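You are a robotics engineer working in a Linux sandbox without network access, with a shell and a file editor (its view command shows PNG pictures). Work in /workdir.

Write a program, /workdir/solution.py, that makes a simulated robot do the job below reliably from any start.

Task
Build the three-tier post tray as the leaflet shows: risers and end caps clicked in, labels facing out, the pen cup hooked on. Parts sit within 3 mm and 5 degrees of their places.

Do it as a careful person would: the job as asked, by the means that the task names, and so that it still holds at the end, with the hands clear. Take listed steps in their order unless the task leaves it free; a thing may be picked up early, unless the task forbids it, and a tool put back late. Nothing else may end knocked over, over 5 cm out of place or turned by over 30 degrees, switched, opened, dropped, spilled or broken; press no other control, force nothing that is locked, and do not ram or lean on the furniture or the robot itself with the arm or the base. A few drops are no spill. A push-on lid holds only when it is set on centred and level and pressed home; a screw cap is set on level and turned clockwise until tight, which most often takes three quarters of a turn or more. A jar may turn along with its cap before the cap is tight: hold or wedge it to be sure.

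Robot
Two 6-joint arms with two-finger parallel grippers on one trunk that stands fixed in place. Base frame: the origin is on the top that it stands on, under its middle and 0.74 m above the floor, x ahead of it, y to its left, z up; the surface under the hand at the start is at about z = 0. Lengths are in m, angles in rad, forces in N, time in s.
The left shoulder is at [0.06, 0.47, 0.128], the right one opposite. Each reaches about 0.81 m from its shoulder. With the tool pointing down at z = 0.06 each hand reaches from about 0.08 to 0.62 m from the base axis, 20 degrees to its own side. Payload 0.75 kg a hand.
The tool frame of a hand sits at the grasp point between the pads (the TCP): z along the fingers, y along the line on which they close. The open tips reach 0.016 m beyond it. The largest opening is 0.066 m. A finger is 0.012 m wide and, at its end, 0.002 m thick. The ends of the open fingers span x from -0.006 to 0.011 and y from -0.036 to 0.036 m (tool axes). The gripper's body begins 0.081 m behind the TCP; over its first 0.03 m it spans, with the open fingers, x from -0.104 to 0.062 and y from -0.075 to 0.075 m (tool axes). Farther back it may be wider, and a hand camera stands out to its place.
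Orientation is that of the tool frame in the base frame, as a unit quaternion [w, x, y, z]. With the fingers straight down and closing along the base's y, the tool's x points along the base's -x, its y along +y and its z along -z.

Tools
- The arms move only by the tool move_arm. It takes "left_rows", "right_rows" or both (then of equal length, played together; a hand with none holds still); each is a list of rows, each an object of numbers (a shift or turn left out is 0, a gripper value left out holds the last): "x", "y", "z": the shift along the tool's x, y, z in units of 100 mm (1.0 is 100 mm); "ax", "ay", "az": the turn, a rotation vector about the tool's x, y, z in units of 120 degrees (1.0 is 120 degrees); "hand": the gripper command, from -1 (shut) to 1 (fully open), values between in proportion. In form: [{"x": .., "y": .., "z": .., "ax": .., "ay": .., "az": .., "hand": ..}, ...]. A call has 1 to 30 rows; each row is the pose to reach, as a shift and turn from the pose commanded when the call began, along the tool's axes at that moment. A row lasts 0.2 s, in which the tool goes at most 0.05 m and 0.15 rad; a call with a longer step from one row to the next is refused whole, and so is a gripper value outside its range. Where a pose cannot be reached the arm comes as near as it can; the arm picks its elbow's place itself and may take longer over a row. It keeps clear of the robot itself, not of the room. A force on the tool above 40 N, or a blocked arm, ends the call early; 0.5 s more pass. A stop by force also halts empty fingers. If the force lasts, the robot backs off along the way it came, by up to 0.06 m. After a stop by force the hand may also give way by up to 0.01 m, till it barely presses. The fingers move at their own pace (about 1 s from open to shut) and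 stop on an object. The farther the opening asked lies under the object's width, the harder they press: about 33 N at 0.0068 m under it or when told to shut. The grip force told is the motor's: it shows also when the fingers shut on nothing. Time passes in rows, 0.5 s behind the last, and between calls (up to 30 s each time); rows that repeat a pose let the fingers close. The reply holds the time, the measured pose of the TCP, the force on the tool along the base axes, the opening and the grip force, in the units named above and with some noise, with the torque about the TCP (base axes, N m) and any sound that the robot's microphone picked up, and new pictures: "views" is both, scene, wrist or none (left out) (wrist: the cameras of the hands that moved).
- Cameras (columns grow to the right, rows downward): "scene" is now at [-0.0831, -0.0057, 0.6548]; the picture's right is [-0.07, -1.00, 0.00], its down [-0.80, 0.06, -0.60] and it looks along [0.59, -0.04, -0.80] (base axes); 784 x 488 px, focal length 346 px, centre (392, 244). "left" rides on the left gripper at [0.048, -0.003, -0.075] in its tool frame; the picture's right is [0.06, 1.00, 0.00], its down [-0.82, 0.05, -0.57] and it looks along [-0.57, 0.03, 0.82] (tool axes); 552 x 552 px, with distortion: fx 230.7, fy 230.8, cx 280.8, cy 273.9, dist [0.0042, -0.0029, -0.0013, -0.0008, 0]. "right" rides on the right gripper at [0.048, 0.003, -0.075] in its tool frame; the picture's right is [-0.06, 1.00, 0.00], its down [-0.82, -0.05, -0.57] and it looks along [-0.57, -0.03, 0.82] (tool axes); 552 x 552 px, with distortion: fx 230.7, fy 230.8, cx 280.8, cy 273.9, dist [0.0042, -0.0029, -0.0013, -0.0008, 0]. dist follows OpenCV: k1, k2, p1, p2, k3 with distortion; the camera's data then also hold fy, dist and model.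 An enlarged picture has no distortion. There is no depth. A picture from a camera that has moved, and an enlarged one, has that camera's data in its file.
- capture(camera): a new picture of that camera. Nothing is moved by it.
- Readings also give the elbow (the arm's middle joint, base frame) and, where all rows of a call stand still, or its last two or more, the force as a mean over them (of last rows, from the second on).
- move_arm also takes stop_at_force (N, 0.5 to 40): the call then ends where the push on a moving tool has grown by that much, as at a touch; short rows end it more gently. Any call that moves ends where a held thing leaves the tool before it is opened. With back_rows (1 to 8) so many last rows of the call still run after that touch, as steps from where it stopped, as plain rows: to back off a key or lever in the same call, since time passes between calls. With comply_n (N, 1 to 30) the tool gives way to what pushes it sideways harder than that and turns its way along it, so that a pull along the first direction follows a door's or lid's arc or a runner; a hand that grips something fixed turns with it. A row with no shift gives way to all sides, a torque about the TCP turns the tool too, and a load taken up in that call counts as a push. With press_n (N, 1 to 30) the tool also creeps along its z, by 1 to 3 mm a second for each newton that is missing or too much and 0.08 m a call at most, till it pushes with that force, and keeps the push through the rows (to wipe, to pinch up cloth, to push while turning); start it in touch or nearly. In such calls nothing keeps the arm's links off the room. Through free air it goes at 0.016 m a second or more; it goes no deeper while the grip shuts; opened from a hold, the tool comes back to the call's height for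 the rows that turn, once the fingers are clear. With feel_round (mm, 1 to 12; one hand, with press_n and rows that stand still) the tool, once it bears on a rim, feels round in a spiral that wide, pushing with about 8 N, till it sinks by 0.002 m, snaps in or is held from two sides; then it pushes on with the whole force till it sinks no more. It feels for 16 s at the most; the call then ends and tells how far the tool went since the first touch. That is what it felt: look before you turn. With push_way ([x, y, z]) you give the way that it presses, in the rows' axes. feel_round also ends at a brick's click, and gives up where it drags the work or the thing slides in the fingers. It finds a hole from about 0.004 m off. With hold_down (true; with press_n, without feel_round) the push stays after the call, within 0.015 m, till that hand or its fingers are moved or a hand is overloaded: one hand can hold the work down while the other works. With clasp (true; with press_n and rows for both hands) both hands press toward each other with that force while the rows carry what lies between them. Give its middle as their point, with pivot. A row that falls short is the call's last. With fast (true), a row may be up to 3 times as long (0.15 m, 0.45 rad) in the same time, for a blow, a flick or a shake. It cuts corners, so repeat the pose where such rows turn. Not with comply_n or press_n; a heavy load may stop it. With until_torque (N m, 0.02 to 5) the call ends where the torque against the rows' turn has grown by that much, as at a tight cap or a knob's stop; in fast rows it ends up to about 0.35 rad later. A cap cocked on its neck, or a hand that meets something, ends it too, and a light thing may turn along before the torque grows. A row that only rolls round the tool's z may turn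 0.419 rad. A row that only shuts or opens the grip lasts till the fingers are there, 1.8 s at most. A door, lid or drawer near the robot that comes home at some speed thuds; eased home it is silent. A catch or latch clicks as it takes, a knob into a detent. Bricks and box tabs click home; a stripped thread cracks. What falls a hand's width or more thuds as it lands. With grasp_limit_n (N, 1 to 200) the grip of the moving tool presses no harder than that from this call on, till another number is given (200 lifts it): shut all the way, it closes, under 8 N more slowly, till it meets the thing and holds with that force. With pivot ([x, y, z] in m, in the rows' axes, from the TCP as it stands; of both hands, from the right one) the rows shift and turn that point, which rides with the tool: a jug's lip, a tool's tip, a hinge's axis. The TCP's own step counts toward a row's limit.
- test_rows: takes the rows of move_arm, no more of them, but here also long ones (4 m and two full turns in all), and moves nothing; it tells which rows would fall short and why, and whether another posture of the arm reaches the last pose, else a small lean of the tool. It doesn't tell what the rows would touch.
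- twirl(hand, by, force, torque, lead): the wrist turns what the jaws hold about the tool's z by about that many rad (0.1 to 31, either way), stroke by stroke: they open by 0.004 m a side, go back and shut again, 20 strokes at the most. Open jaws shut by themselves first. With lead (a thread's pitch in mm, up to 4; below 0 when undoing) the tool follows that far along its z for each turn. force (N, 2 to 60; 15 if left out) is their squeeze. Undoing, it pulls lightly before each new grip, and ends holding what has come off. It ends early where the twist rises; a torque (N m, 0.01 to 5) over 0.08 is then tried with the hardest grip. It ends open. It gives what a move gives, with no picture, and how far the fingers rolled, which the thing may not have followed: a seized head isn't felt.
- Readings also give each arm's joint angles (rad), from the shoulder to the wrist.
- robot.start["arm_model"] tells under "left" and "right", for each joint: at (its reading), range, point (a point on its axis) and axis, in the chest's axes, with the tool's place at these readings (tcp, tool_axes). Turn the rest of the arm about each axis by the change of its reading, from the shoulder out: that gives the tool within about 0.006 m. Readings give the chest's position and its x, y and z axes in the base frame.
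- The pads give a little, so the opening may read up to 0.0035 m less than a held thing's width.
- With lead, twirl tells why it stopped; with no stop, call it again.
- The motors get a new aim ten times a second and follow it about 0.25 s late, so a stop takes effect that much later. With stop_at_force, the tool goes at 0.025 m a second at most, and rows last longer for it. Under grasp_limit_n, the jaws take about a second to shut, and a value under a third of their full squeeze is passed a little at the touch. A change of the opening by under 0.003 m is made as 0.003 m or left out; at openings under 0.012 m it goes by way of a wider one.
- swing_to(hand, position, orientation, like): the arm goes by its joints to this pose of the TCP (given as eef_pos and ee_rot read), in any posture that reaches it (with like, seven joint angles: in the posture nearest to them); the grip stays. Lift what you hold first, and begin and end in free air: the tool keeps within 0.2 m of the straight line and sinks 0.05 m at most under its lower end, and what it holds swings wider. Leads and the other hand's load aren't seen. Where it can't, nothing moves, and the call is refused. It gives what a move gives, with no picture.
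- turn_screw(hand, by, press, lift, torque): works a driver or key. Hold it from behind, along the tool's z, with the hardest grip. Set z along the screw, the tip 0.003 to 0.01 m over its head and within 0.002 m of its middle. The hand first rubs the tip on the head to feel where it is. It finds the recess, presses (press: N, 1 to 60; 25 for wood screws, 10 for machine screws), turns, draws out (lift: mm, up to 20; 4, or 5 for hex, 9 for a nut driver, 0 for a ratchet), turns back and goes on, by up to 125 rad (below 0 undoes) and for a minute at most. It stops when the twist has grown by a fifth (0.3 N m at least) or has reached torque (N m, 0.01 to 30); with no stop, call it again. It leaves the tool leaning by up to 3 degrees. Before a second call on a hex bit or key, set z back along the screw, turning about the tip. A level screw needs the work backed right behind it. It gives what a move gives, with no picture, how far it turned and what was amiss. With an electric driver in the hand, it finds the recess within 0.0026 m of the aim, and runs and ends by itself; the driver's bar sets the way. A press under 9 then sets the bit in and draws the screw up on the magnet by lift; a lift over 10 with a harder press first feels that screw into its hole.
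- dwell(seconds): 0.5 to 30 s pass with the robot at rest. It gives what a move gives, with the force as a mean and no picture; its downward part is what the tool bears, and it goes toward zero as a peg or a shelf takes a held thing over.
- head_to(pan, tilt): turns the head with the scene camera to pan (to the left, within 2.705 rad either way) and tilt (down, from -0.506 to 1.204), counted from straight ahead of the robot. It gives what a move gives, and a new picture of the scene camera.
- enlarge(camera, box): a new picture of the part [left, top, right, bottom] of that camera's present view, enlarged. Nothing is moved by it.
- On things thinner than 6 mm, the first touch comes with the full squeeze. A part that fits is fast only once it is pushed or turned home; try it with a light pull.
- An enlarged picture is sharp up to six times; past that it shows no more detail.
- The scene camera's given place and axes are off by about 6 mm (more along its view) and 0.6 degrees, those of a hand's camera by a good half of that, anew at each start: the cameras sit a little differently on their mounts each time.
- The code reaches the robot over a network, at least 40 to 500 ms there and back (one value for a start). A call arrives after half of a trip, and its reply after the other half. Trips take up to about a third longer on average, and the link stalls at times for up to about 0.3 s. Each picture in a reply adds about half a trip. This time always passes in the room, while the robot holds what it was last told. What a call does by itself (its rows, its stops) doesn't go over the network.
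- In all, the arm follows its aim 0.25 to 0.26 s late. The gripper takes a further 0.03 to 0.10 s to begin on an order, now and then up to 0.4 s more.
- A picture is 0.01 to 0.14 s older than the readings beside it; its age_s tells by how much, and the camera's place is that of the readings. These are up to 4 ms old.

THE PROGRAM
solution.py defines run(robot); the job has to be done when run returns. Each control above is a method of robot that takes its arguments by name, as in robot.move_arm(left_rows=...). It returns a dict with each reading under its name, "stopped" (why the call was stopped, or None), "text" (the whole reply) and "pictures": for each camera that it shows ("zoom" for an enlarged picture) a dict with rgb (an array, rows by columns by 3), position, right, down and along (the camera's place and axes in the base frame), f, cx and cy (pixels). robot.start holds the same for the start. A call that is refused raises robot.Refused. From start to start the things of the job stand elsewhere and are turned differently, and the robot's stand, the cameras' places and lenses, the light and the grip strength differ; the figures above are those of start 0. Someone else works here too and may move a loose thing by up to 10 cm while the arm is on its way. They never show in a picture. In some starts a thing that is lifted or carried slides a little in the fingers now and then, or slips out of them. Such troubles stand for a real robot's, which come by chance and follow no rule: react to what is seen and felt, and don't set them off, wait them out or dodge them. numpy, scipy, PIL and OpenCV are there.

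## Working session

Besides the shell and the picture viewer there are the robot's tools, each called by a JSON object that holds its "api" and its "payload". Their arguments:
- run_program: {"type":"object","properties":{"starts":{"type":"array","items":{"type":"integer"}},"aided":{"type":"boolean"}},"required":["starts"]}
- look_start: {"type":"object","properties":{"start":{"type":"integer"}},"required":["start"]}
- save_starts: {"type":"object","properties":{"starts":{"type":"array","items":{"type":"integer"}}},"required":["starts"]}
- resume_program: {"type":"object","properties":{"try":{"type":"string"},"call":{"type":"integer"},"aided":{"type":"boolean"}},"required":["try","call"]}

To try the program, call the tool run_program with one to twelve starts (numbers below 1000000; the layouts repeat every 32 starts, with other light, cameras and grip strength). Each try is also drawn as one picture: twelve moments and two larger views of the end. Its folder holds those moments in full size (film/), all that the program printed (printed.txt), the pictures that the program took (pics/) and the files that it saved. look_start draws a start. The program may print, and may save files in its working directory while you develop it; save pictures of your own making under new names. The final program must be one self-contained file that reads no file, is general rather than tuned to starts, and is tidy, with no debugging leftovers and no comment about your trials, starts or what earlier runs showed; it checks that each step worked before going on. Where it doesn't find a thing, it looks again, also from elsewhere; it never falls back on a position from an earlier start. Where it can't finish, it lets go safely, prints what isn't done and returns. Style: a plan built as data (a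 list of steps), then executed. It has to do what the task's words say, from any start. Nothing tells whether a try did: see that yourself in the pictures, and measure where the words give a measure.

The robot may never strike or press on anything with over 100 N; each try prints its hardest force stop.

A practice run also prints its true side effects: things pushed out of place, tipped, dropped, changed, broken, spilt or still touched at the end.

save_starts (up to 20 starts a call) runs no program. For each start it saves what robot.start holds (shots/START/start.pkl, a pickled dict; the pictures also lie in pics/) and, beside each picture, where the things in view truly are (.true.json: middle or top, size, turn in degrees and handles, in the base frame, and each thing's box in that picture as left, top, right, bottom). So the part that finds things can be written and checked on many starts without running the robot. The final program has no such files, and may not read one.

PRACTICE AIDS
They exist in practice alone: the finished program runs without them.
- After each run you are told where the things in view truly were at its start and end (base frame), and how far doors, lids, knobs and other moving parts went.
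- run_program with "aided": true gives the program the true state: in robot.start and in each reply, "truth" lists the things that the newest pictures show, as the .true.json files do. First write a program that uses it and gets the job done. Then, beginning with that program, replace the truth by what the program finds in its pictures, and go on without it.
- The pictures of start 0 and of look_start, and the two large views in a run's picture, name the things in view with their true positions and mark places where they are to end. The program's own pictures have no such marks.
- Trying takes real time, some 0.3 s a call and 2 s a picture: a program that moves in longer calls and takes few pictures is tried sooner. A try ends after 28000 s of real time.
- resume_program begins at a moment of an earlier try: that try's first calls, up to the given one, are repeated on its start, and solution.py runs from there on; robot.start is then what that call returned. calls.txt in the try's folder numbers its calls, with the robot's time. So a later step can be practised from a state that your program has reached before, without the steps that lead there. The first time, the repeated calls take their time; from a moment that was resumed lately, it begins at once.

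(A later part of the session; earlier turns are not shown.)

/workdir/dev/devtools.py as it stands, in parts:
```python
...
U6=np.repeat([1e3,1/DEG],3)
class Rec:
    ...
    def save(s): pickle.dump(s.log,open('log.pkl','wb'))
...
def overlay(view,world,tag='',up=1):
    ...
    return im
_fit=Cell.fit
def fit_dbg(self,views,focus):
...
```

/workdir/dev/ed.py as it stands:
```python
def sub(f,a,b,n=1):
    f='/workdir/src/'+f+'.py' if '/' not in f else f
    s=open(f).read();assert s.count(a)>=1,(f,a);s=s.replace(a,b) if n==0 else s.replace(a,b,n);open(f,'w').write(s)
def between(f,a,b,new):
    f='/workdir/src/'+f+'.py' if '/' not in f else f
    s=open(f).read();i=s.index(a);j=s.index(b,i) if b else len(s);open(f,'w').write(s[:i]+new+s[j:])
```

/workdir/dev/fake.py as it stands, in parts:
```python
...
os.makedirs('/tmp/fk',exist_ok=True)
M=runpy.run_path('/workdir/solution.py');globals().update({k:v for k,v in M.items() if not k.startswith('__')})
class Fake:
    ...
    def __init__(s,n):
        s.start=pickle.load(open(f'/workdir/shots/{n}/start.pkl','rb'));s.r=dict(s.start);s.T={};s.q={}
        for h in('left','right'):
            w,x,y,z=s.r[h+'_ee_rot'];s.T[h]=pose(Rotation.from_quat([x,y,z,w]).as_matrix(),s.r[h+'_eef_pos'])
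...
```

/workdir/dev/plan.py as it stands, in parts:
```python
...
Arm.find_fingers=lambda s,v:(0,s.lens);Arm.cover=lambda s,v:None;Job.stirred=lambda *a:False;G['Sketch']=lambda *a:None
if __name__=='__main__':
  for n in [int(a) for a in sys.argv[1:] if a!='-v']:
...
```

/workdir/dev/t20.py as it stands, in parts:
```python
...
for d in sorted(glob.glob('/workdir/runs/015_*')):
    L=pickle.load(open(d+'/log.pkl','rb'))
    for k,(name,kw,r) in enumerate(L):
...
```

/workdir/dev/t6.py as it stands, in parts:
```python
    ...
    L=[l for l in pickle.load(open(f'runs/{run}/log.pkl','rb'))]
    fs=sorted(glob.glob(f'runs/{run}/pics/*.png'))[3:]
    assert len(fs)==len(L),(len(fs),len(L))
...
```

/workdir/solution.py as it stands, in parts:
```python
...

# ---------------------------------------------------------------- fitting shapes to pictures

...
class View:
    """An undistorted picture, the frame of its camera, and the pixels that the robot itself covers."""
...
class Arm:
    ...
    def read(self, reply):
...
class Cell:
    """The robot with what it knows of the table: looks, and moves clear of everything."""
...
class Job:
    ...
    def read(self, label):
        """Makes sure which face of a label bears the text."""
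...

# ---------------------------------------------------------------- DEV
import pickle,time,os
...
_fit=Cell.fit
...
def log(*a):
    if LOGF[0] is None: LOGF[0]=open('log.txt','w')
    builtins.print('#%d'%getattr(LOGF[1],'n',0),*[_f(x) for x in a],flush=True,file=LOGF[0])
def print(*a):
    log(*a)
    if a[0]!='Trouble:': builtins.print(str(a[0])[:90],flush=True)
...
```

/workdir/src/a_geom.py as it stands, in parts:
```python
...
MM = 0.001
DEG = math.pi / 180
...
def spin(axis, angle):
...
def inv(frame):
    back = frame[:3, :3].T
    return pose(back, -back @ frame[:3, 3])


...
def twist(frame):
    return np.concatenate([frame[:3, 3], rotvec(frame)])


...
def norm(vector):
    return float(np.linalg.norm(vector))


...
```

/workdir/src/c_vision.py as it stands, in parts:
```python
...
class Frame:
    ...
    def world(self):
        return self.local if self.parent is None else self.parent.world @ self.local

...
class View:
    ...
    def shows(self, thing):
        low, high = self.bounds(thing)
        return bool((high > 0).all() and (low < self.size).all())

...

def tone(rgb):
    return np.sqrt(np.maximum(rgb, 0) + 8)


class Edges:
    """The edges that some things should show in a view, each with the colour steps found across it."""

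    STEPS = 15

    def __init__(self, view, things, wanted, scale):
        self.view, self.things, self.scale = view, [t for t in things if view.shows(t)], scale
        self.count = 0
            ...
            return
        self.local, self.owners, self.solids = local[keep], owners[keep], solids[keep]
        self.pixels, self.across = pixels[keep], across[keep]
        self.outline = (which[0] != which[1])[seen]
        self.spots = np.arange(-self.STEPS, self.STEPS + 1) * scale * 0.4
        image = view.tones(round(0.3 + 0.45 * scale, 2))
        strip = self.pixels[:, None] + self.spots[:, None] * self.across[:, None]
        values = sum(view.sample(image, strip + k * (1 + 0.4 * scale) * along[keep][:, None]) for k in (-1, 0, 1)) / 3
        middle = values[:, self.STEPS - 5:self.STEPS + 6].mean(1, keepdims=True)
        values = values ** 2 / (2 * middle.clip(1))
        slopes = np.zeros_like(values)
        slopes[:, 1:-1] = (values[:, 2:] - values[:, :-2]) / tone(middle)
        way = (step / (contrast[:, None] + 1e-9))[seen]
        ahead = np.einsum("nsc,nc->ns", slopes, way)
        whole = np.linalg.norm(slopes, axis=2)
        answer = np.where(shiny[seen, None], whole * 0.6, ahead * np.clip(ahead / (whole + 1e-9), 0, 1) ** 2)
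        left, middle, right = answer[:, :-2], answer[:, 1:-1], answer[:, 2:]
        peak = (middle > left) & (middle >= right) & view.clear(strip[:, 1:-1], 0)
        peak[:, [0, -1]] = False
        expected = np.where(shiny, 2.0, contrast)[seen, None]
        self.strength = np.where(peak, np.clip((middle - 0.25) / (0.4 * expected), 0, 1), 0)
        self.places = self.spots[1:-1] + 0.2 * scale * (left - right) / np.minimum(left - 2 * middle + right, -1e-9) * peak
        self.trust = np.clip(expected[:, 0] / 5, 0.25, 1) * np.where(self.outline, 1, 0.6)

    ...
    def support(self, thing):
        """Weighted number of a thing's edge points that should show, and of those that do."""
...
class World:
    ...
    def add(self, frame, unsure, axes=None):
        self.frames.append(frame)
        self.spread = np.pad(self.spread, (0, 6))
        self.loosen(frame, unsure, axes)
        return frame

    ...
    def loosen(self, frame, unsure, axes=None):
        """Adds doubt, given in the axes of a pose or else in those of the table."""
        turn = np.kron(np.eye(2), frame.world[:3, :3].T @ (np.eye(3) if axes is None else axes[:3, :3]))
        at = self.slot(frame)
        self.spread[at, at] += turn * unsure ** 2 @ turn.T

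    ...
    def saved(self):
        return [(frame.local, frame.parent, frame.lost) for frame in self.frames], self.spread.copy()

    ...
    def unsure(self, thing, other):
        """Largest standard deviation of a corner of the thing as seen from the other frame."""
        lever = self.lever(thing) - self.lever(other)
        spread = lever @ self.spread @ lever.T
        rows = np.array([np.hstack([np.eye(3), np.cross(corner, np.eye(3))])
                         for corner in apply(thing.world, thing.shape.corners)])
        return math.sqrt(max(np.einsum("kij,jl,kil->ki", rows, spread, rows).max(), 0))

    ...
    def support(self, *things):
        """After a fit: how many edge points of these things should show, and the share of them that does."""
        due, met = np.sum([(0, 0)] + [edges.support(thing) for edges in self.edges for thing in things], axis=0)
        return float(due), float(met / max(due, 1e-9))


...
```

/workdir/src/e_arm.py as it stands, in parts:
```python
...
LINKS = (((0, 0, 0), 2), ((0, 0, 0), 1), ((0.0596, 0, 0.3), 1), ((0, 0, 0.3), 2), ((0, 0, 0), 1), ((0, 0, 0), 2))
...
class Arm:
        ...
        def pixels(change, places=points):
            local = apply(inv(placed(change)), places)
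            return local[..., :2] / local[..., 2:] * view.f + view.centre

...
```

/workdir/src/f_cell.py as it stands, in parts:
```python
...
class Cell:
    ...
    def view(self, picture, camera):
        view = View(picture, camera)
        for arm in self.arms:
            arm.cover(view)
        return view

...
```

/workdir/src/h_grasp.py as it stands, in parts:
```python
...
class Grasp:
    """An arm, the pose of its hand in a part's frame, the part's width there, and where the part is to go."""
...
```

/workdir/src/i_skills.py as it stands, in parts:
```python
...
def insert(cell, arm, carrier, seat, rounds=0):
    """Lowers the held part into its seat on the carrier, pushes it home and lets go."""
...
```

```bash
cd /workdir && sed -n 192,226p runs/015_start9/log.txt | grep -v "held 5" | cut -c1-150; echo; sed -n 318,372p runs/015_start12/log.txt | grep -v "held 5" | cut -c1-120
```

```text
#180   press 18 [0.6 0.6 0.8 0.4 0.2 -0.4] [1.2 -1.8 25.0] 0.0093
#183   seated 3.2 0.9435 [-0.3 0.1 0.9]
#183 #### step riser True
#185 == fit riser 3 left [0.0 0.0 16.0 0.0 157.1 0.0] 0.036 0.7728
#187   look 20.32 0.4656 [14.5 -2.6 32.5 0.8 0.4 0.1]
#189   look 28.64 0.5119 [6.5 0.2 16.5 -0.1 0.1 0.2]
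#191   look 36.0 0.6686 [-0.3 0.1 -0.3 0.2 -0.0 0.2]
#192   grip 0.0144 28.2
#194   held 0.3 28.64 0.5059 [] [-0.3 -0.1 -0.3 -0.2 1.6 0.1]
#196   held 0.3 28.4 0.5927 [[104.7, 0.75]] [-0.3 -0.1 -0.4 -0.2 1.5 0.1]
#196   seat [-1.5 4.1 27.2]
#198   held 0.3 28.4 0.5571 [[105.42, 0.72]] [-0.4 -0.1 -0.4 -0.2 1.2 0.1]
#198   seat [-0.9 0.7 19.3]
#199   lined [-0.5 -0.0 14.3]
#200   down [0.0 -0.4 7.2] [0.2 -0.4 1.9]
#201   down [0.5 -0.1 3.5] [0.6 0.1 2.5]
#201   down [0.5 -0.1 3.5] [0.6 0.1 2.5]
#203   held 0.3 27.2 0.4961 [[107.04, 0.7]] [-0.4 -0.0 -0.7 -0.1 1.6 0.0]
#203   seat [0.2 -1.2 1.6]
#203   down [0.2 -1.2 1.6] [0.2 1.0 10.8]
#204   pushed [2.0 3.3 -3.0] [-1.4 -1.9 20.9]
#208   after [[23.28, 0.52]] [-0.3 -0.4 0.9]
#217    t=387 stopped in row 2 (left hand): the held thing left the tool; the commanded pose is now the measured one
#217 Trouble: the left arm stopped: stopped in row 2 (left hand): the held thing left the tool; the commanded pose is now the measured one
#229   press 6 [-1.1 0.4 -3.0 0.2 -0.5 -0.0] [0.3 -2.2 15.0] 0.009
#230   press 12 [0.2 0.8 -3.0 0.3 -0.4 -0.2] [-0.2 -1.1 19.9] 0.009
#231    t=414 heard: snap
#231   press 18 [-0.2 0.2 -2.0 0.4 -0.5 -0.2] [0.1 -4.1 27.9] 0.009
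#234   seated 7.6 0.6716 [-0.4 -0.3 0.6]
#234 #### step riser True
#236 == lay green label right [-1.2 0.0 24.8 178.0 -0.0 26.9] 4.1246 [378.7 -360.0 0.0 -0.0 -0.0 -165.0]

#306 == fit riser 1 left [0.0 0.0 16.0 0.0 151.4 0.0] 0.036 0.8361
#308   look 24.16 0.6196 [17.8 1.9 29.6 0.1 0.3 0.1]
#310   look 31.92 0.646 [9.7 0.1 15.8 0.0 0.3 -0.1]
#312   look 36.48 0.6472 [0.2 0.3 1.2 0.0 0.2 -0.2]
#313   grip 0.0149 25.0
#315   held 0.3 27.36 0.6362 [] [-0.3 -0.1 1.0 -0.5 1.2 0.3]
#317   held 0.3 26.96 0.7457 [[125.2, 0.76]] [-0.4 -0.1 1.1 -0.5 1.3 0.3]
#317   seat [-1.9 -2.1 25.4]
#319   held 0.3 26.96 0.7723 [[125.64, 0.75]] [-0.4 -0.1 1.2 -0.5 1.3 0.3]
#319   seat [-0.2 -1.7 20.7]
#323   lined [0.5 -0.2 14.4]
#324   down [2.6 -1.2 11.2] [0.3 -0.6 6.4]
#325   down [3.1 -2.1 11.1] [3.6 -4.0 6.4]
#326   down [2.3 -2.0 11.0] [-0.8 2.4 3.4]
#327   held 0.3 27.44 0.6899 [[124.06, 0.73]] [-0.5 -0.1 1.2 -0.5 1.3 0.2]
#327   seat [2.1 -1.7 11.2]
#331   held 0.3 27.44 0.7008 [[124.26, 0.74]] [-0.5 -0.1 1.1 -0.4 1.2 0.2]
#331   seat [-0.7 -0.6 16.1]
#338   lined [-0.4 2.0 11.9]
#339   down [2.4 1.0 11.2] [3.6 -3.6 6.1]
#340   down [4.2 0.0 11.1] [2.5 -1.6 10.3]
#341   down [4.2 -0.2 11.2] [0.3 -0.2 5.1]
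#342   held 0.3 27.44 0.6782 [[120.98, 0.72]] [-0.7 -0.1 1.0 -0.4 1.7 0.2]
#342   seat [3.9 0.2 11.4]
#345   held 0.3 27.04 0.7395 [[124.92, 0.76]] [-0.7 -0.1 1.1 -0.4 1.9 0.2]
#345   seat [0.1 -1.1 18.0]
#346   lined [-0.3 0.6 13.9]
#347   down [1.5 1.4 11.0] [-2.6 2.4 4.4]
#348   down [3.0 0.6 11.2] [1.8 -1.4 9.6]
#349   down [2.9 0.7 11.2] [-0.7 1.1 3.8]
#350   held 0.3 27.36 0.599 [[123.02, 0.73]] [-1.0 -0.1 1.0 -0.4 2.3 0.2]
#350   seat [2.6 0.8 11.4]
#353   held 0.3 26.88 0.6653 [[125.65, 0.73]] [-1.1 -0.1 1.0 -0.4 2.9 0.2]
#353   seat [-0.3 0.9 18.0]
#354   lined [1.4 1.2 13.1]
#355   down [2.3 2.4 10.0] [1.2 -1.2 7.0]
#356   down [4.1 1.9 9.9] [-1.2 2.6 7.6]
#357   down [4.3 1.6 10.1] [2.7 -3.3 8.0]
#358   held 0.3 26.64 0.6156 [[109.91, 0.68]] [-1.3 -0.1 0.9 -0.4 3.4 0.2]
#358   seat [4.3 1.7 11.6]
#360 Trouble: the riser 1 does not go in
#362   held 0.3 26.16 0.6605 [[126.12, 0.76]] [-1.2 -0.1 0.9 -0.4 4.2 0.2]
#362   seat [-0.6 -0.8 24.4]
#364   held 0.3 27.12 0.6434 [[121.12, 0.75]] [-1.2 -0.1 0.9 -0.4 4.6 0.2]
```

```bash
mkdir -p /workdir/snaps && cd /workdir && df -h . | tail -1 && cat > dev/replay.py <<'E'
"""replay.py RUN [last call] : replays a recorded try, snapshots the world before each Cell.fit"""
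import sys,pickle,glob,os,types,time,copy
import numpy as np
from PIL import Image
class Done(BaseException): pass
def pictures(run):
    L=pickle.load(open(run+'/log.pkl','rb'))
    fs=sorted(glob.glob(run+'/pics/*.png'),key=lambda f:int(os.path.basename(f).split('_')[0]))
    first=[f for f in fs if os.path.basename(f).startswith('000_')];fs=fs[len(first):]
    for n,kw,d in L:
        for c,p in d['pictures'].items():
            f=fs.pop(0);assert f.endswith('_%s.png'%c),(f,c);p['file']=os.path.abspath(f)
    return L
def rgb(p):
    return dict(p,rgb=np.array(Image.open(p['file']).convert('RGB')))
class Replay:
    class Refused(Exception): pass
    def __init__(s,run,last):
        s.L=pictures(run);s.n=0;s.last=min(last,len(s.L))
        f=run+'/start.pkl'
        s.start=pickle.load(open(f if os.path.exists(f) else '/workdir/shots/%s/start.pkl'%run.split('start')[-1],'rb'))
    def __getattr__(s,name):
        def f(**kw):
            if s.n>=s.last: raise Done
            n,k,d=s.L[s.n];s.n+=1
            if n!=name: print('diverged at',s.n,n,name);raise Done
            return dict(d,pictures={c:rgb(p) for c,p in d['pictures'].items()})
        return f
def load(path,cut=True):
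    src=open(path).read()
    if cut: src=src.split('# ---------------------------------------------------------------- DEV')[0]
    m=types.ModuleType('sol');sys.modules['sol']=m
    m.log=lambda *a:None;m.U6=np.repeat([1e3,180/np.pi],3)
    exec(compile(src,path,'exec'),m.__dict__);return m
if __name__=='__main__':
    run=sys.argv[1].rstrip('/');m=load(run+'/solution.py');R=Replay(run,int(sys.argv[2]) if len(sys.argv)>2 else 10**6)
    m.print=lambda *a:None
    snaps=[];_fit=m.Cell.fit;_init=m.View.__init__
    def init(s,picture,camera): _init(s,picture,camera);s.picture={k:v for k,v in picture.items() if k!='rgb'}
    m.View.__init__=init
    def fit(cell,views,focus):
        w=cell.world;F=w.frames;caller=sys._getframe(1).f_code.co_name
        before=dict(n=R.n,caller=caller,names=[f.name for f in F],state=[(f.local,F.index(f.parent) if f.parent else None,f.lost) for f in F],
            spread=w.spread.astype('f4'),views=[(v.picture,F.index(v.camera)) for v in views],focus=[F.index(f) for f in focus],
            arms=[(a.joints,a.opening,a.held and F.index(a.held),a.held and a.grasp.tool,a.load) for a in cell.arms])
        r=_fit(cell,views,focus);before['result']=r;before['after']=[f.local for f in F]
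        snaps.append(before);return r
    m.Cell.fit=fit
    t=time.time()
    try: m.run(R)
    except Done: pass
    print(run,R.n,len(snaps),'%.0f s'%(time.time()-t))
    pickle.dump(snaps,open('/workdir/snaps/%s.pkl'%os.path.basename(run),'wb'))
E
ls shots | tr '\n' ' '; (for s in 1 6 9 3 14 18; do python3 dev/replay.py runs/015_start$s 520; done > /tmp/r1.txt 2>&1 &) ; (for s in 2 4 12 15 16 0; do python3 dev/replay.py runs/015_start$s 520; done > /tmp/r2.txt 2>&1 &); sleep 240; cat /tmp/r1.txt /tmp/r2.txt
```

```text
/dev/vda        252G  3.8G   78G   5% /
0 1 10 11 12 13 14 15 16 17 18 19 2 20 21 22 23 24 25 26 27 28 29 3 30 31 4 5 6 7 8 9 runs/015_start1 520 240 182 s
runs/015_start2 520 266 224 s
```

```bash
cd /workdir && cat dev/plan.py dev/fake.py | head -150; cat /tmp/r1.txt /tmp/r2.txt
```

```text
"""plans the whole job on a layout with true places and an ideal arm"""
import sys,runpy,time,json
M=runpy.run_path('/workdir/dev/fake.py');globals().update({k:v for k,v in M.items() if not k.startswith('__')})
G=M['search'].__globals__;os.chdir('/tmp/fk')
V='-v' in sys.argv
OUT=[]
def log(*a):
    if V or str(a[0]).startswith(('==','site','Trouble','Not','The post')): OUT.append(' '.join(str(G['_f'](x)) for x in a))
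    if V: print(OUT[-1])
G['log']=G['print']=log
NAMES={'black bottom tray':'black tray','blue middle tray':'blue tray','orange top tray':'orange tray','grey pen cup':'pen cup'}
LYING={(14,'yellow'):rx(-QUARTER)@rz(0),(15,'red'):rx(-QUARTER),(19,'yellow'):rx(QUARTER),(24,'red'):rx(QUARTER)}
CAPS={12:(.187,.214,180),16:(.165,.025,-100),18:(.237,.164,180),27:(.233,.219,-45)}
def layout(n,parts):
    P={}
    for cam in('scene','left','right'):
        j=json.load(open(f'/workdir/shots/{n}/pics/000_{cam}.true.json'));j=j['things'] if isinstance(j,dict) else j
        for t in j:
            nm=NAMES.get(t['name'],t['name'])
            if nm in parts: P[nm]=shift(*t['centre'])@rz(t['yaw']*DEG)@LYING.get((n,nm.split()[0]),np.eye(4))@shift(*-parts[nm].shape.middle)
            if 'divider' in nm: d=t['centre']
    x=.2735 if d[0]>.25 else .2235
    P['stand']=shift(x,d[1]);P['rack']=shift(x-.0145,d[1]+.6105);P['leaflet']=shift(x+.25,d[1]+.52)@ry(.515)
    for k in('black tray','blue tray','orange tray'): P[k][2,3]=.003*(k[:3]=='bla')
    if n in CAPS:
        x,y,a=CAPS[n];P['end cap 4']=parts['end cap 4'].resting(rz(a*DEG)@rx(QUARTER)@rx(math.pi),np.array([x,y,0]))
    return P
class Ideal(Fake):
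    def move_arm(s,**k):
        r=super().move_arm(**k)
        for a in JOB[0].cell.arms:
            rows=k.get(a.side+'_rows')
            if rows and rows[-1].get('hand')==-1 and WIDTH: s.r[a.side+'_opening']=max(WIDTH[-1]-.0015,.0017)
        return s.rep()
JOB=[];WIDTH=[]
def go(n,prep=None):
    OUT.clear()
    def search(cell,part,view):
        cell.world.put(part,P[part.name],None,doubt(1,1,1,1));part.read=True;return True
    def check(cell,part): part.lost=part.name=='end cap 4' and n in CAPS and part.parent is not None
    G.update(search=search,check=check)
    init=Job.__init__
    def new(s,r):
        init(s,r);JOB[:]=[s];P.update(layout(n,s.parts))
    P={};Job.__init__=new
    try: G['_run'](Ideal(n))
    finally: Job.__init__=init
_take=G['take']
def take(cell,part,grasp,wary=True): WIDTH.append(grasp.width);_take(cell,part,grasp,wary);WIDTH.clear()
G['take']=take
_push=Arm.push
def push(s,f,p,j=None): s.link.clicks+=max(f)>10
Arm.push=push
Cell.fit=lambda s,v,f:[(50,.7)]*len(f)
Arm.find_fingers=lambda s,v:(0,s.lens);Arm.cover=lambda s,v:None;Job.stirred=lambda *a:False;G['Sketch']=lambda *a:None
if __name__=='__main__':
  for n in [int(a) for a in sys.argv[1:] if a!='-v']:
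    t=time.time();go(n)
    short=[]
    for l in OUT:
        w=l.split()
        if l.startswith('== fit'): short.append('%s%s%.1f'%(w[2][:3]+w[3][0]*(w[3]=='tray'),'L' if 'left' in w else 'R',float(w[-1])))
        elif l.startswith('== lay'): short.append('LAY-%s%s%.1f'%(w[2][:3],'L' if 'left' in w else 'R',float(l.split(']')[1].split()[0])))
        else: short.append('<'+l+'>')
    import itertools;short=[k+('*%d'%len(g) if len(g)>1 else '') for k,g in((k,list(g)) for k,g in itertools.groupby(short)) if not(k[:3]=='ris' and float(k[4:])<1.5)]
    builtins.print(n,'%.0fs'%(time.time()-t),' '.join(short),flush=True)
"""crude offline stand-in for the robot: ideal arm, start pictures only; catches crashes"""
import pickle,sys,numpy as np,runpy,os
os.makedirs('/tmp/fk',exist_ok=True)
M=runpy.run_path('/workdir/solution.py');globals().update({k:v for k,v in M.items() if not k.startswith('__')})
class Fake:
    class Refused(Exception): pass
    def __init__(s,n):
        s.start=pickle.load(open(f'/workdir/shots/{n}/start.pkl','rb'));s.r=dict(s.start);s.T={};s.q={}
        for h in('left','right'):
            w,x,y,z=s.r[h+'_ee_rot'];s.T[h]=pose(Rotation.from_quat([x,y,z,w]).as_matrix(),s.r[h+'_eef_pos'])
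    def rep(s):
        for h,g in(('left',-1),('right',1)):
            F=shift(.06,-g*.47,.1282);a=solve(inv(F)@s.T[h]@inv(TOOL));o=type('o',(),dict(mount=F,held=None,trim=0,stick=0));m,pl=Arm.balance(o,a);a=2*a-m;q=s.q[h]=np.clip(s.q.get(h,a),a-pl,a+pl);T=chain(F,q)[-1]@TOOL;q=q*[g,1,1,g,1,g]
            x,y,z,w=Rotation.from_matrix(T[:3,:3]).as_quat()
            s.r.update({h+'_eef_pos':list(T[:3,3]),h+'_ee_rot':[w,x,y,z],h+'_joint angles':list(np.insert(q,2,0))})
        s.r['text']='t: 0';return dict(s.r)
    def move_arm(s,**k):
        for h in s.T:
            if h+'_rows' in k:
                last=np.eye(4);assert len(k[h+'_rows'])<=30
                for r in k[h+'_rows']:
                    D=untwist(np.array([r[a] for a in('x','y','z','ax','ay','az')])*np.repeat([.1,120*DEG],3))
                    d=twist(inv(last)@D);assert norm(d[:3])<=.05 and norm(d[3:])<=.15,d;last=D
                    if 'hand' in r: s.r[h+'_opening']=(r['hand']+1)*.033
                s.T[h]=s.T[h]@D
        return s.rep()
    def swing_to(s,hand,position,orientation,like):
        w,x,y,z=orientation;s.T[hand]=pose(Rotation.from_quat([x,y,z,w]).as_matrix(),position);return s.rep()
    def blank(s,c):
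        p=dict(s.start['pictures'][c]);p['rgb']=p['rgb']*0+150;return p
    def capture(s,camera): r=s.rep();r['pictures']={camera:s.blank(camera)};return r
    def enlarge(s,camera,box): return dict(text='',pictures={'zoom':s.blank(camera)})
    def head_to(s,pan,tilt): return s.capture('scene')
    def dwell(s,seconds): return s.rep()
if __name__=='__main__':
    os.chdir('/tmp/fk');M['run'](Fake(int(sys.argv[1])))
runs/015_start1 520 240 182 s
runs/015_start2 520 266 224 s
```

```bash
cd /workdir && cat > dev/snap.py <<'E'
"""loads snapshots into the current source"""
import sys,pickle,glob,types,os,time
sys.path.insert(0,'/workdir/dev')
import numpy as np
from replay import rgb
src=''.join(open(f).read() for f in sorted(glob.glob('/workdir/src/[a-z]_*.py')))
dev=open('/workdir/dev/devtools.py').read()
sol=types.ModuleType('sol');sys.modules['sol']=sol
exec(compile(src+'\n'+dev[dev.index('import pickle'):dev.index('_fit=Cell.fit')],'/tmp/sol.py','exec'),sol.__dict__)
open('/tmp/sol.py','w').write(src)
sol.log=lambda *a:None
globals().update({k:v for k,v in sol.__dict__.items() if not k.startswith('__')})
class Stub:
    class Refused(Exception): pass
    def __init__(s): s.start=pickle.load(open('/workdir/shots/0/start.pkl','rb'))
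CELL=Cell(Stub())
def snaps(run): return pickle.load(open('/workdir/snaps/%s.pkl'%run,'rb'))
def restore(s):
    c=CELL;F=c.world.frames;assert [f.name for f in F]==s['names']
    for f,(local,parent,lost) in zip(F,s['state']): f.local,f.parent,f.lost=local,None if parent is None else F[parent],lost
    c.world.spread=s['spread'].astype(float)
    for a,(j,o,h,tool,load) in zip(c.arms,s['arms']):
        a.joints,a.opening,a.held,a.load=j,o,F[h] if h else None,load
        a.grasp=Grasp(a,tool,0,0,None,None,0) if h else None
    return c,[c.view(rgb(p),F[k]) for p,k in s['views']],[F[k] for k in s['focus']]
E
cat > dev/t21.py <<'E'
from snap import *
run,n=sys.argv[1],int(sys.argv[2])
S=[s for s in snaps(run) if s['n']==n]
c,views,focus=restore(S[0]);part=focus[0];arm=next(a for a in c.arms if a.held);w=c.world
print([ (round(w.unsure(part,v.camera)*1e3,1),round(v.f/v.pixels(part.middle)[1]/1e3,2)) for v in views])
base=w.saved();off0=arm.offsets;h0=arm.hand.world
res=[]
rng=np.random.default_rng(0)
for k in range(int(sys.argv[3])):
    w.restore(base)
    for link,(_,axis),sl in zip(arm.links,LINKS,(1,1,1,2,2,2)):
        link.local=link.local@spin(axis,rng.normal()*0.008*sl*(k>0));w.loosen(link,np.eye(6)[3+axis]*0.008*sl,link.world)
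    w.loosen(part,np.array([3*MM,0,3*MM,2*DEG,4*DEG,0]),arm.hand.world)
    w.fit(views,[t for t in w.things if any(v.shows(t) for v in views)],3)
    res.append((w.support(part)[1],twist(part.local@arm.grasp.tool)*U6,(arm.offsets-off0)/DEG,twist(inv(h0)@arm.hand.world)*U6,w.saved()))
res.sort(key=lambda r:-r[0])
for r in res[:6]: print(round(r[0],2),*r[1:4])
w.restore(res[0][4])
Image.fromarray(np.hstack([np.pad(overlay(v,w),((0,552-v.size[1]),(0,0),(0,0))) for v in views])).save('/tmp/m.jpg')
E
cd dev && time python3 t21.py 015_start1 458 16; cat /tmp/r1.txt /tmp/r2.txt
```

```text
[(8.9, np.float64(2.79)), (9.2, np.float64(2.2))]
0.48 [-2.21  0.01 -1.72  0.53 -0.43  0.09] [ 0.14 -0.03 -0.01 -0.33 -0.03  0.16] [-0.29 -0.11 -0.27  0.1   0.32 -0.02]
0.48 [-2.2   0.05 -2.55  0.73  0.05  0.09] [-0.03  0.18 -0.22  0.16  0.13 -0.06] [-0.22 -0.2   0.64 -0.1  -0.15 -0.02]
0.48 [-2.18  0.   -1.84  0.67 -0.38  0.05] [ 0.12  0.14 -0.3  -0.29  0.22  0.2 ] [-0.26 -0.18 -0.08 -0.04  0.29  0.04]
0.48 [-2.19 -0.01 -1.93  0.21 -0.27  0.13] [ 0.1  -0.42  0.75 -0.19 -0.73  0.04] [-0.36 -0.01 -0.12  0.41  0.16 -0.05]
0.48 [-2.2  -0.04 -1.73  0.68 -0.44  0.02] [ 0.14  0.11 -0.27 -0.34  0.24  0.26] [-0.27 -0.03 -0.24 -0.06  0.34  0.07]
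0.48 [-2.21  0.02 -2.07  0.77 -0.27  0.04] [ 0.08  0.24 -0.44 -0.16  0.35  0.16] [-0.22 -0.16  0.15 -0.14  0.17  0.05]
runs/015_start1 520 240 182 s
runs/015_start2 520 266 224 s
real	0m12.609s
user	0m7.963s
sys	0m0.260s
```

View /tmp/m.jpg

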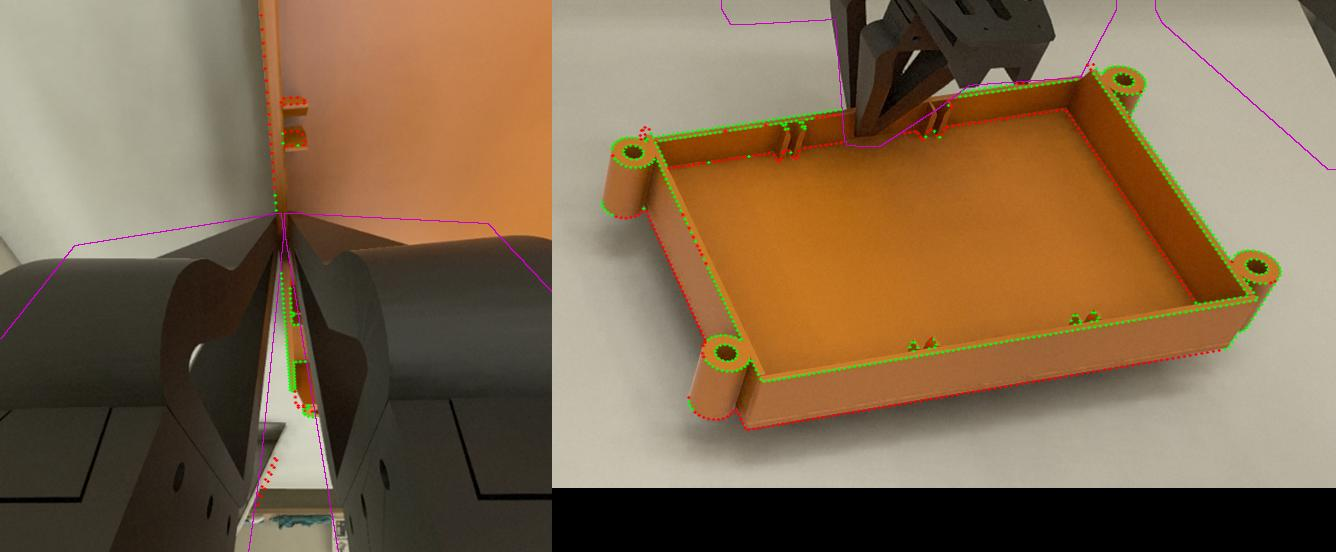

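```bash
cd /workdir && cat dev/ed.py && cp -r src /tmp/src_015 && cat /tmp/r1.txt /tmp/r2.txt; ps aux | grep replay | head
```

```text
def sub(f,a,b,n=1):
    f='/workdir/src/'+f+'.py' if '/' not in f else f
    s=open(f).read();assert s.count(a)>=1,(f,a);s=s.replace(a,b) if n==0 else s.replace(a,b,n);open(f,'w').write(s)
def between(f,a,b,new):
    f='/workdir/src/'+f+'.py' if '/' not in f else f
    s=open(f).read();i=s.index(a);j=s.index(b,i) if b else len(s);open(f,'w').write(s[:i]+new+s[j:])
runs/015_start1 520 240 182 s
runs/015_start6 520 262 241 s
runs/015_start2 520 266 224 s
agent     6414  0.0  0.0   4320  2612 ?        S    00:40   0:00 grep replay
```

```bash
cd /workdir && sleep 570; cat /tmp/r1.txt /tmp/r2.txt
```

```text
runs/015_start1 520 240 182 s
runs/015_start6 520 262 241 s
runs/015_start9 520 192 157 s
runs/015_start3 520 257 201 s
runs/015_start14 520 249 196 s
runs/015_start2 520 266 224 s
runs/015_start4 520 242 219 s
runs/015_start12 520 220 170 s
runs/015_start15 520 269 224 s
runs/015_start16 460 185 164 s
```

```bash
cd /workdir && sleep 330; cat /tmp/r1.txt /tmp/r2.txt
```

```text
runs/015_start1 520 240 182 s
runs/015_start6 520 262 241 s
runs/015_start9 520 192 157 s
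runs/015_start3 520 257 201 s
runs/015_start14 520 249 196 s
runs/015_start18 520 254 148 s
runs/015_start2 520 266 224 s
runs/015_start4 520 242 219 s
runs/015_start12 520 220 170 s
runs/015_start15 520 269 224 s
runs/015_start16 460 185 164 s
runs/015_start0 131 62 76 s
```

```bash
cd /workdir && ls -la snaps && diff -rq src /tmp/src_015; cat > dev/bench.py <<'E'
"""bench.py tag [callers] : refits snapshots with the current source; stores shares and poses of the focus against the camera"""
from snap import *
import time
tag=sys.argv[1];want=sys.argv[2] if len(sys.argv)>2 else 'tray'
out={}
t0=time.time()
for f in sorted(glob.glob('/workdir/snaps/015*.pkl')):
    run=os.path.basename(f)[:-4];seen=set()
    for k,s in enumerate(snaps(run)):
        if not s['focus']: continue
        name=s['names'][s['focus'][0]]
        if want=='tray':
            if s['caller']!='observe' or 'tray' not in name: continue
            key=(name,s['n'])
            first=min(x['n'] for x in S) if 0 else None
            if sum(1 for q in seen if q[0]==name and q!=key)>=2 and key not in seen: continue
            seen.add(key)
        elif k%int(want) or s['caller'] not in('observe','look','watch'): continue
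        c,views,focus=restore(s)
        t=time.process_time();r=c.fit(views,focus);t=time.process_time()-t
        arm=next((a for a in c.arms if a.held),None)
        out[run,k]=dict(n=s['n'],name=name,caller=s['caller'],r=r,old=s['result'],t=t,rel=[inv(views[0].camera.world)@x.world for x in focus],
                        held=arm and twist(arm.held.local@arm.grasp.tool)*U6,names=[x.name for x in focus])
pickle.dump(out,open('/tmp/bench_%s.pkl'%tag,'wb'))
print(len(out),'fits',time.time()-t0)
E
cd dev && (python3 bench.py old_tray tray &  python3 bench.py old_all 7; wait)
```

```text
total 757204
drwxr-xr-x 2 agent agent     4096 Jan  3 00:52 .
drwxr-xr-x 9 agent agent     4096 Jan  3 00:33 ..
-rw-r--r-- 1 agent agent 17773772 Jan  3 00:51 015_start0.pkl
-rw-r--r-- 1 agent agent 68978106 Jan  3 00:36 015_start1.pkl
-rw-r--r-- 1 agent agent 63227729 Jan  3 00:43 015_start12.pkl
-rw-r--r-- 1 agent agent 71581260 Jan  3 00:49 015_start14.pkl
-rw-r--r-- 1 agent agent 77287815 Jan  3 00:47 015_start15.pkl
-rw-r--r-- 1 agent agent 53134898 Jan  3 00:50 015_start16.pkl
-rw-r--r-- 1 agent agent 72998423 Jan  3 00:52 015_start18.pkl
-rw-r--r-- 1 agent agent 76441613 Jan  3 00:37 015_start2.pkl
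-rw-r--r-- 1 agent agent 73862683 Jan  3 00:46 015_start3.pkl
-rw-r--r-- 1 agent agent 69560132 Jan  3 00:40 015_start4.pkl
-rw-r--r-- 1 agent agent 75286179 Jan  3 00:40 015_start6.pkl
-rw-r--r-- 1 agent agent 55206045 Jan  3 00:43 015_start9.pkl
114 fits 156.57542252540588
295 fits 175.4834668636322
```

```bash
cd /workdir && python3 - <<'E'
import sys;sys.path.insert(0,'dev')
from ed import *
sub('c_vision','''def tone(rgb):
    return np.sqrt(np.maximum(rgb, 0) + 8)
''','''def tone(rgb):
    return np.sqrt(np.maximum(rgb, 0) + 8)


def lengths(vectors):
    return np.linalg.norm(vectors, axis=-1) + 1e-9


def units(vectors):
    return vectors / lengths(vectors)[..., None]
''')
between('c_vision','''        middle = values[:, self.STEPS - 5''','''        left, middle, right = answer''','''        tones, tint = tone(values), (units(colour[3]) - units(colour[2]))[seen]
        middle = values[:, self.STEPS - 5:self.STEPS + 6].mean(1, keepdims=True)
        slopes = 2 * np.gradient(values ** 2 / (2 * middle.clip(1)), axis=1) / tone(middle)
        by_light = np.einsum("nsc,nc->ns", units(slopes), units(step[seen])).clip(0, 1) ** 3
        by_hue = np.einsum("nsc,nc->ns", np.gradient(units(tones), axis=1), units(tint))
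        by_hue = (by_hue * lengths(tones) / (0.25 * lengths(np.gradient(tones, axis=1)))).clip(0, 1) ** 2
        tinted = np.clip((lengths(tint)[:, None] - 0.06) / 0.08, 0, 1)
        answer = lengths(slopes) * np.where(shiny[seen, None], 0.6, tinted * by_hue + (1 - tinted) * by_light)
''')
sub('c_vision','''expected = np.where(shiny, 2.0, contrast)[seen, None]''','''expected = np.where(shiny, 2.0, np.minimum(contrast, 6))[seen, None]''')
E
cat > dev/cmp.py <<'E'
import sys,pickle,numpy as np
from scipy.spatial.transform import Rotation
np.set_printoptions(precision=1,suppress=True,linewidth=200)
A,B=(pickle.load(open('/tmp/bench_%s.pkl'%t,'rb')) for t in sys.argv[1:3])
import collections
G=collections.defaultdict(list)
for k in A:
    if k not in B: continue
    a,b=A[k],B[k]
    for i,nm in enumerate(a['names']):
        d=np.linalg.inv(a['rel'][i])@b['rel'][i];e=np.linalg.norm(d[:3,3])*1e3;r=np.degrees(np.linalg.norm(Rotation.from_matrix(d[:3,:3]).as_rotvec()))
        if a['r'][i][0]>8: G[nm.rstrip('0123456789 '),a['caller'],i].append((a['r'][i][1],b['r'][i][1],e))
        if len(sys.argv)>3 and i==0 and (e>float(sys.argv[3]) or b['r'][0][1]<float(sys.argv[4])): print(k[0][4:],a['n'],nm,a['caller'],'%.2f -> %.2f'%(a['r'][0][1],b['r'][0][1]),'%.1f mm'%e,a['held'],b['held'])
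for k,v in sorted(G.items()):
    v=np.array(v);print(k,len(v),'share min/10%%/med %.2f %.2f %.2f -> %.2f %.2f %.2f'%(*np.percentile(v[:,0],(0,10,50)),*np.percentile(v[:,1],(0,10,50))),'move med %.2f 90%% %.2f'%tuple(np.percentile(v[:,2],(50,90))))
print('time',sum(a['t'] for a in A.values()),sum(b['t'] for b in B.values()))
E
cd dev && (python3 bench.py hue_tray tray &  python3 bench.py hue_all 7; wait); python3 cmp.py old_tray hue_tray 3 0.35;  python3 cmp.py old_all hue_all
```

```text
114 fits 171.54906392097473
295 fits 183.44121623039246
start1 458 orange tray observe 0.16 -> 0.67 5.8 mm [ -5.3   6.4 -11.7  12.    3.5   0.3] [-2.2 -0.1 -2.2  0.4 -0.1  0. ]
start1 461 orange tray observe 0.24 -> 0.32 2.2 mm [-6.6  6.  -8.4 11.2 -1.4  0.7] [-5.5  6.  -9.4 11.  -0.6  0.6]
start12 52 black tray observe 0.61 -> 0.74 3.8 mm [-0.4 -4.1 -0.1 -9.4 -0.2 -1.1] [ 0.1 -4.9 -2.5 -8.7 -0.4 -0.3]
start12 241 blue tray observe 0.31 -> 0.64 4.0 mm [ 4.7 -0.1  2.9 -1.8 -5.3  0.2] [-0.  -0.2  0.2 -1.6 -0.2 -0.1]
start14 49 black tray observe 0.36 -> 0.29 2.1 mm [ 1.  -1.4  1.5 -7.4 -0.3 -0.1] [ 0.5  1.   4.8 -4.5  0.6 -1.4]
start14 49 black tray observe 0.43 -> 0.31 2.8 mm [-0.4 -1.9  0.4 -8.5 -0.8  0.1] [-0.9  1.5  9.4 -3.6  1.4 -1.1]
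start14 220 blue tray observe 0.24 -> 0.50 5.4 mm [ 6.7  0.2  3.7 -1.9 -6.2  0.1] [ 0.4  0.   0.5 -1.5  0.1 -0.3]
start14 489 orange tray observe 0.19 -> 0.25 0.8 mm [-0.2  1.  14.2  7.2 -0.8 -0.1] [ 0.3  2.8 12.2  9.  -0.9  0.3]
start14 489 orange tray observe 0.23 -> 0.25 11.3 mm [-2.8 -0.1 22.3  7.2  1.4  3.1] [-1.9  1.1 31.7  8.2 -0.9  0.2]
start16 75 black tray observe 0.28 -> 0.30 2.8 mm [ 1.3 -1.3  0.5 -1.4 -0.5 -0.3] [ 4.6 -0.4 -2.  -2.4 -1.1 -1. ]
start16 75 black tray observe 0.29 -> 0.34 5.7 mm [ 2.  -0.4  8.7 -4.   1.5 -1.2] [ 0.3  2.  15.9 -2.7 -1.2  0.2]
start16 98 black tray observe 0.65 -> 0.73 4.0 mm [ 3.8 -4.7  3.5 -1.4 -0.2 -0.9] [ 4.4 -3.   5.3 -2.4 -0.8 -0.4]
start18 53 black tray observe 0.60 -> 0.65 6.1 mm [ 0.9  4.6 -1.8  7.2  0.9 -0.2] [ 0.1  5.   1.7  9.   0.5 -0.1]
start18 56 black tray observe 0.06 -> 0.09 0.0 mm [ 1.3  4.6 -1.9  7.2  0.7 -0.2] [ 1.3  4.6 -1.8  7.2  0.7 -0.2]
start18 56 black tray observe 0.08 -> 0.11 0.3 mm [ 1.   4.6 -2.   7.2  0.8 -0.2] [ 1.3  4.6 -1.9  7.2  0.7 -0.2]
start18 228 blue tray observe 0.27 -> 0.62 5.8 mm [ 3.5  1.6  5.  -0.7 -6.   2. ] [ 0.2 -0.1 -0.2 -1.5  0.3 -0. ]
start18 431 orange tray observe 0.20 -> 0.67 3.7 mm [ -4.6   7.1 -12.1   9.4  -6.7  -7.5] [-1.4  0.1  0.2  1.2 -0.2  0.1]
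start2 52 black tray observe 0.41 -> 0.31 4.5 mm [-1.  -2.7 -4.8 -5.1  2.2 -0.1] [ 4.3 -2.7 -4.8 -4.8  0.8 -0.2]
start2 416 orange tray observe 0.25 -> 0.67 13.0 mm [15.1 -0.9  2.1 -1.8 -6.1 -0.6] [ 0.2 -0.6 -2.7 -1.  -0.5 -0.1]
start3 50 black tray observe 0.41 -> 0.36 3.4 mm [ 1.5 -3.6  5.  -7.2 -1.8 -0.7] [ 0.1 -0.   4.8 -5.9 -0.3 -0.4]
start3 53 black tray observe 0.31 -> 0.34 0.3 mm [ 0.2 -1.9 -0.2 -8.6 -1.7 -0. ] [-0.1 -1.9  0.1 -8.6 -1.1  0. ]
start3 53 black tray observe 0.30 -> 0.33 3.6 mm [-3.6 -2.   2.9 -8.6 -0.9  0. ] [-0.1 -2.   1.6 -8.6 -1.1  0. ]
start3 240 blue tray observe 0.26 -> 0.64 6.6 mm [ 4.9  1.8  3.8 -0.5 -6.9  2. ] [-0.6  0.5 -1.7 -1.4  0.2  0.2]
start3 444 orange tray observe 0.27 -> 0.74 7.1 mm [  3.1   4.4 -19.   10.4  -2.7   0.2] [-0.2 -0.1  0.2  1.  -0.   0.1]
start4 57 black tray observe 0.61 -> 0.56 3.3 mm [ 1.8 -1.9 -0.7 -8.4 -1.4 -0. ] [ 2.1 -2.5  1.1 -5.3 -2.  -0.2]
start4 248 blue tray observe 0.26 -> 0.64 5.3 mm [ 4.4  1.3  4.1 -0.7 -5.3  1.8] [ 1.  -0.1 -0.1 -1.3  0.4 -0.1]
start4 498 orange tray observe 0.32 -> 0.66 4.5 mm [-0.4  0.1 10.   2.7 -0.3  0. ] [-0.3 -0.8  0.6 -1.  -0.2 -0.1]
start4 498 orange tray observe 0.27 -> 0.66 9.2 mm [ 0.8  1.2 19.4  5.9 -2.  -1.2] [-0.3 -0.8  0.6 -0.9 -0.2 -0.1]
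start4 501 orange tray observe 0.47 -> 0.65 7.7 mm [-0.1  0.   0.6  2.   0.   0.1] [-0.6 -0.1  8.   1.8  0.4  0.1]
start6 49 black tray observe 0.24 -> 0.23 1.9 mm [ 2.4 -2.9  1.4 -4.7 -0.5 -0.6] [ 1.7 -1.1  3.1 -4.2 -1.5 -0.1]
start6 49 black tray observe 0.28 -> 0.26 2.3 mm [ 2.1 -2.8  2.4 -4.8 -0.9 -0.6] [ 2.3 -1.3  7.6 -2.6  0.1 -0.9]
start6 229 blue tray observe 0.19 -> 0.66 3.5 mm [ 1.1  1.   3.  -0.7 -4.5  1.5] [-0.6 -0.2 -1.1 -1.7 -0.1 -0.1]
start6 229 blue tray observe 0.27 -> 0.66 5.9 mm [ 3.3  1.6  3.5 -0.5 -6.6  2.2] [-0.6 -0.1 -1.1 -1.7 -0.1 -0.1]
start6 232 blue tray observe 0.21 -> 0.23 0.4 mm [ 2.7  1.7  3.9 -0.7 -6.3  2.1] [ 2.4  1.7  4.  -0.7 -5.8  2. ]
start6 232 blue tray observe 0.41 -> 0.53 3.3 mm [-2.8  1.7 -1.4 -0.6  1.1  2. ] [ 1.2  1.6  0.  -0.5 -1.7  2.2]
start9 446 blue tray observe 0.04 -> 0.18 6.2 mm [ 0.7  0.  -0.5 -0.   0.1 -0. ] [ 6.9 -0.  -1.3 -0.8 -0.1  0.1]
start9 446 blue tray observe 0.04 -> 0.19 10.5 mm [ 0.7  0.  -0.5 -0.   0.1 -0. ] [11.  -0.1 -2.9 -0.7 -0.2  0.2]
start9 450 blue tray observe 0.19 -> 0.22 3.8 mm [ 3.2  0.  -5.4 -3.6 -3.2  0.6] [ 2.2  0.1 -1.  -3.3  0.5  0.6]
start9 450 blue tray observe 0.25 -> 0.48 29.2 mm [25.9  0.5  3.8  0.4  2.4 -0.4] [ 53.    0.1 -10.4  -2.9   0.4   0.6]
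('black tray', 'observe', 0) 46 share min/10%/med 0.06 0.28 0.45 -> 0.09 0.30 0.49 move med 0.62 90% 3.70
('black tray', 'observe', 1) 20 share min/10%/med 0.21 0.32 0.36 -> 0.37 0.55 0.58 move med 0.64 90% 3.25
('blue tray', 'observe', 0) 40 share min/10%/med 0.04 0.21 0.53 -> 0.18 0.45 0.62 move med 0.17 90% 5.96
('blue tray', 'observe', 1) 12 share min/10%/med 0.24 0.24 0.28 -> 0.27 0.28 0.37 move med 0.42 90% 1.57
('orange tray', 'observe', 0) 28 share min/10%/med 0.10 0.19 0.44 -> 0.25 0.35 0.67 move med 0.64 90% 8.19
time 143.43677029900002 156.04815493899997
('black tray', 'look', 0) 12 share min/10%/med 0.00 0.30 0.56 -> 0.00 0.36 0.63 move med 0.42 90% 2.78
('black tray', 'observe', 0) 7 share min/10%/med 0.08 0.20 0.41 -> 0.11 0.25 0.51 move med 1.14 90% 4.66
('black tray', 'observe', 1) 68 share min/10%/med 0.26 0.38 0.63 -> 0.16 0.58 0.70 move med 0.18 90% 1.59
('black tray', 'watch', 1) 5 share min/10%/med 0.35 0.47 0.67 -> 0.61 0.68 0.78 move med 0.03 90% 0.06
('blue tray', 'look', 0) 4 share min/10%/med 0.30 0.33 0.42 -> 0.37 0.41 0.51 move med 0.36 90% 0.55
('blue tray', 'observe', 0) 20 share min/10%/med 0.04 0.27 0.50 -> 0.19 0.34 0.56 move med 0.23 90% 5.81
('blue tray', 'observe', 1) 57 share min/10%/med 0.19 0.26 0.65 -> 0.24 0.34 0.64 move med 0.26 90% 0.71
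('blue tray', 'watch', 0) 1 share min/10%/med 0.70 0.70 0.70 -> 0.67 0.67 0.67 move med 0.28 90% 0.28
('blue tray', 'watch', 1) 11 share min/10%/med 0.24 0.61 0.68 -> 0.26 0.59 0.67 move med 0.19 90% 0.27
('divider', 'look', 0) 4 share min/10%/med 0.32 0.35 0.62 -> 0.21 0.27 0.55 move med 0.09 90% 0.10
('divider', 'observe', 0) 3 share min/10%/med 0.48 0.48 0.51 -> 0.48 0.53 0.74 move med 0.10 90% 0.53
('end cap', 'observe', 0) 1 share min/10%/med 0.11 0.11 0.11 -> 0.21 0.21 0.21 move med 7.36 90% 7.36
('green label', 'look', 0) 11 share min/10%/med 0.23 0.41 0.44 -> 0.30 0.38 0.55 move med 0.29 90% 0.67
('green label', 'observe', 0) 9 share min/10%/med 0.22 0.23 0.37 -> 0.35 0.35 0.47 move med 0.20 90% 4.56
('green label', 'watch', 0) 2 share min/10%/med 0.20 0.21 0.27 -> 0.24 0.26 0.34 move med 0.80 90% 1.34
('orange tray', 'look', 0) 2 share min/10%/med 0.36 0.37 0.40 -> 0.49 0.50 0.53 move med 0.10 90% 0.11
('orange tray', 'observe', 0) 10 share min/10%/med 0.24 0.26 0.51 -> 0.32 0.34 0.70 move med 0.18 90% 2.34
('orange tray', 'observe', 1) 4 share min/10%/med 0.32 0.33 0.44 -> 0.36 0.42 0.63 move med 0.22 90% 0.97
('orange tray', 'watch', 0) 2 share min/10%/med 0.56 0.56 0.58 -> 0.70 0.71 0.75 move med 0.28 90% 0.29
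('pen cup', 'look', 0) 2 share min/10%/med 0.33 0.35 0.40 -> 0.35 0.36 0.43 move med 0.54 90% 0.59
('red label', 'look', 0) 5 share min/10%/med 0.29 0.34 0.50 -> 0.47 0.50 0.62 move med 0.32 90% 0.68
('red label', 'observe', 0) 6 share min/10%/med 0.21 0.30 0.52 -> 0.32 0.42 0.60 move med 0.47 90% 0.77
('riser', 'look', 0) 57 share min/10%/med 0.03 0.31 0.50 -> 0.04 0.30 0.49 move med 0.09 90% 0.19
('riser', 'observe', 0) 111 share min/10%/med 0.11 0.34 0.60 -> 0.13 0.34 0.59 move med 0.02 90% 0.20
('riser', 'watch', 0) 9 share min/10%/med 0.64 0.67 0.72 -> 0.64 0.67 0.72 move med 0.21 90% 0.35
('yellow label', 'look', 0) 7 share min/10%/med 0.05 0.07 0.14 -> 0.37 0.37 0.43 move med 0.25 90% 0.68
('yellow label', 'observe', 0) 7 share min/10%/med 0.31 0.32 0.42 -> 0.48 0.55 0.67 move med 0.66 90% 1.06
('yellow label', 'watch', 0) 2 share min/10%/med 0.41 0.42 0.45 -> 0.71 0.72 0.75 move med 0.35 90% 0.52
time 178.92238915900003 182.19604372900017
```

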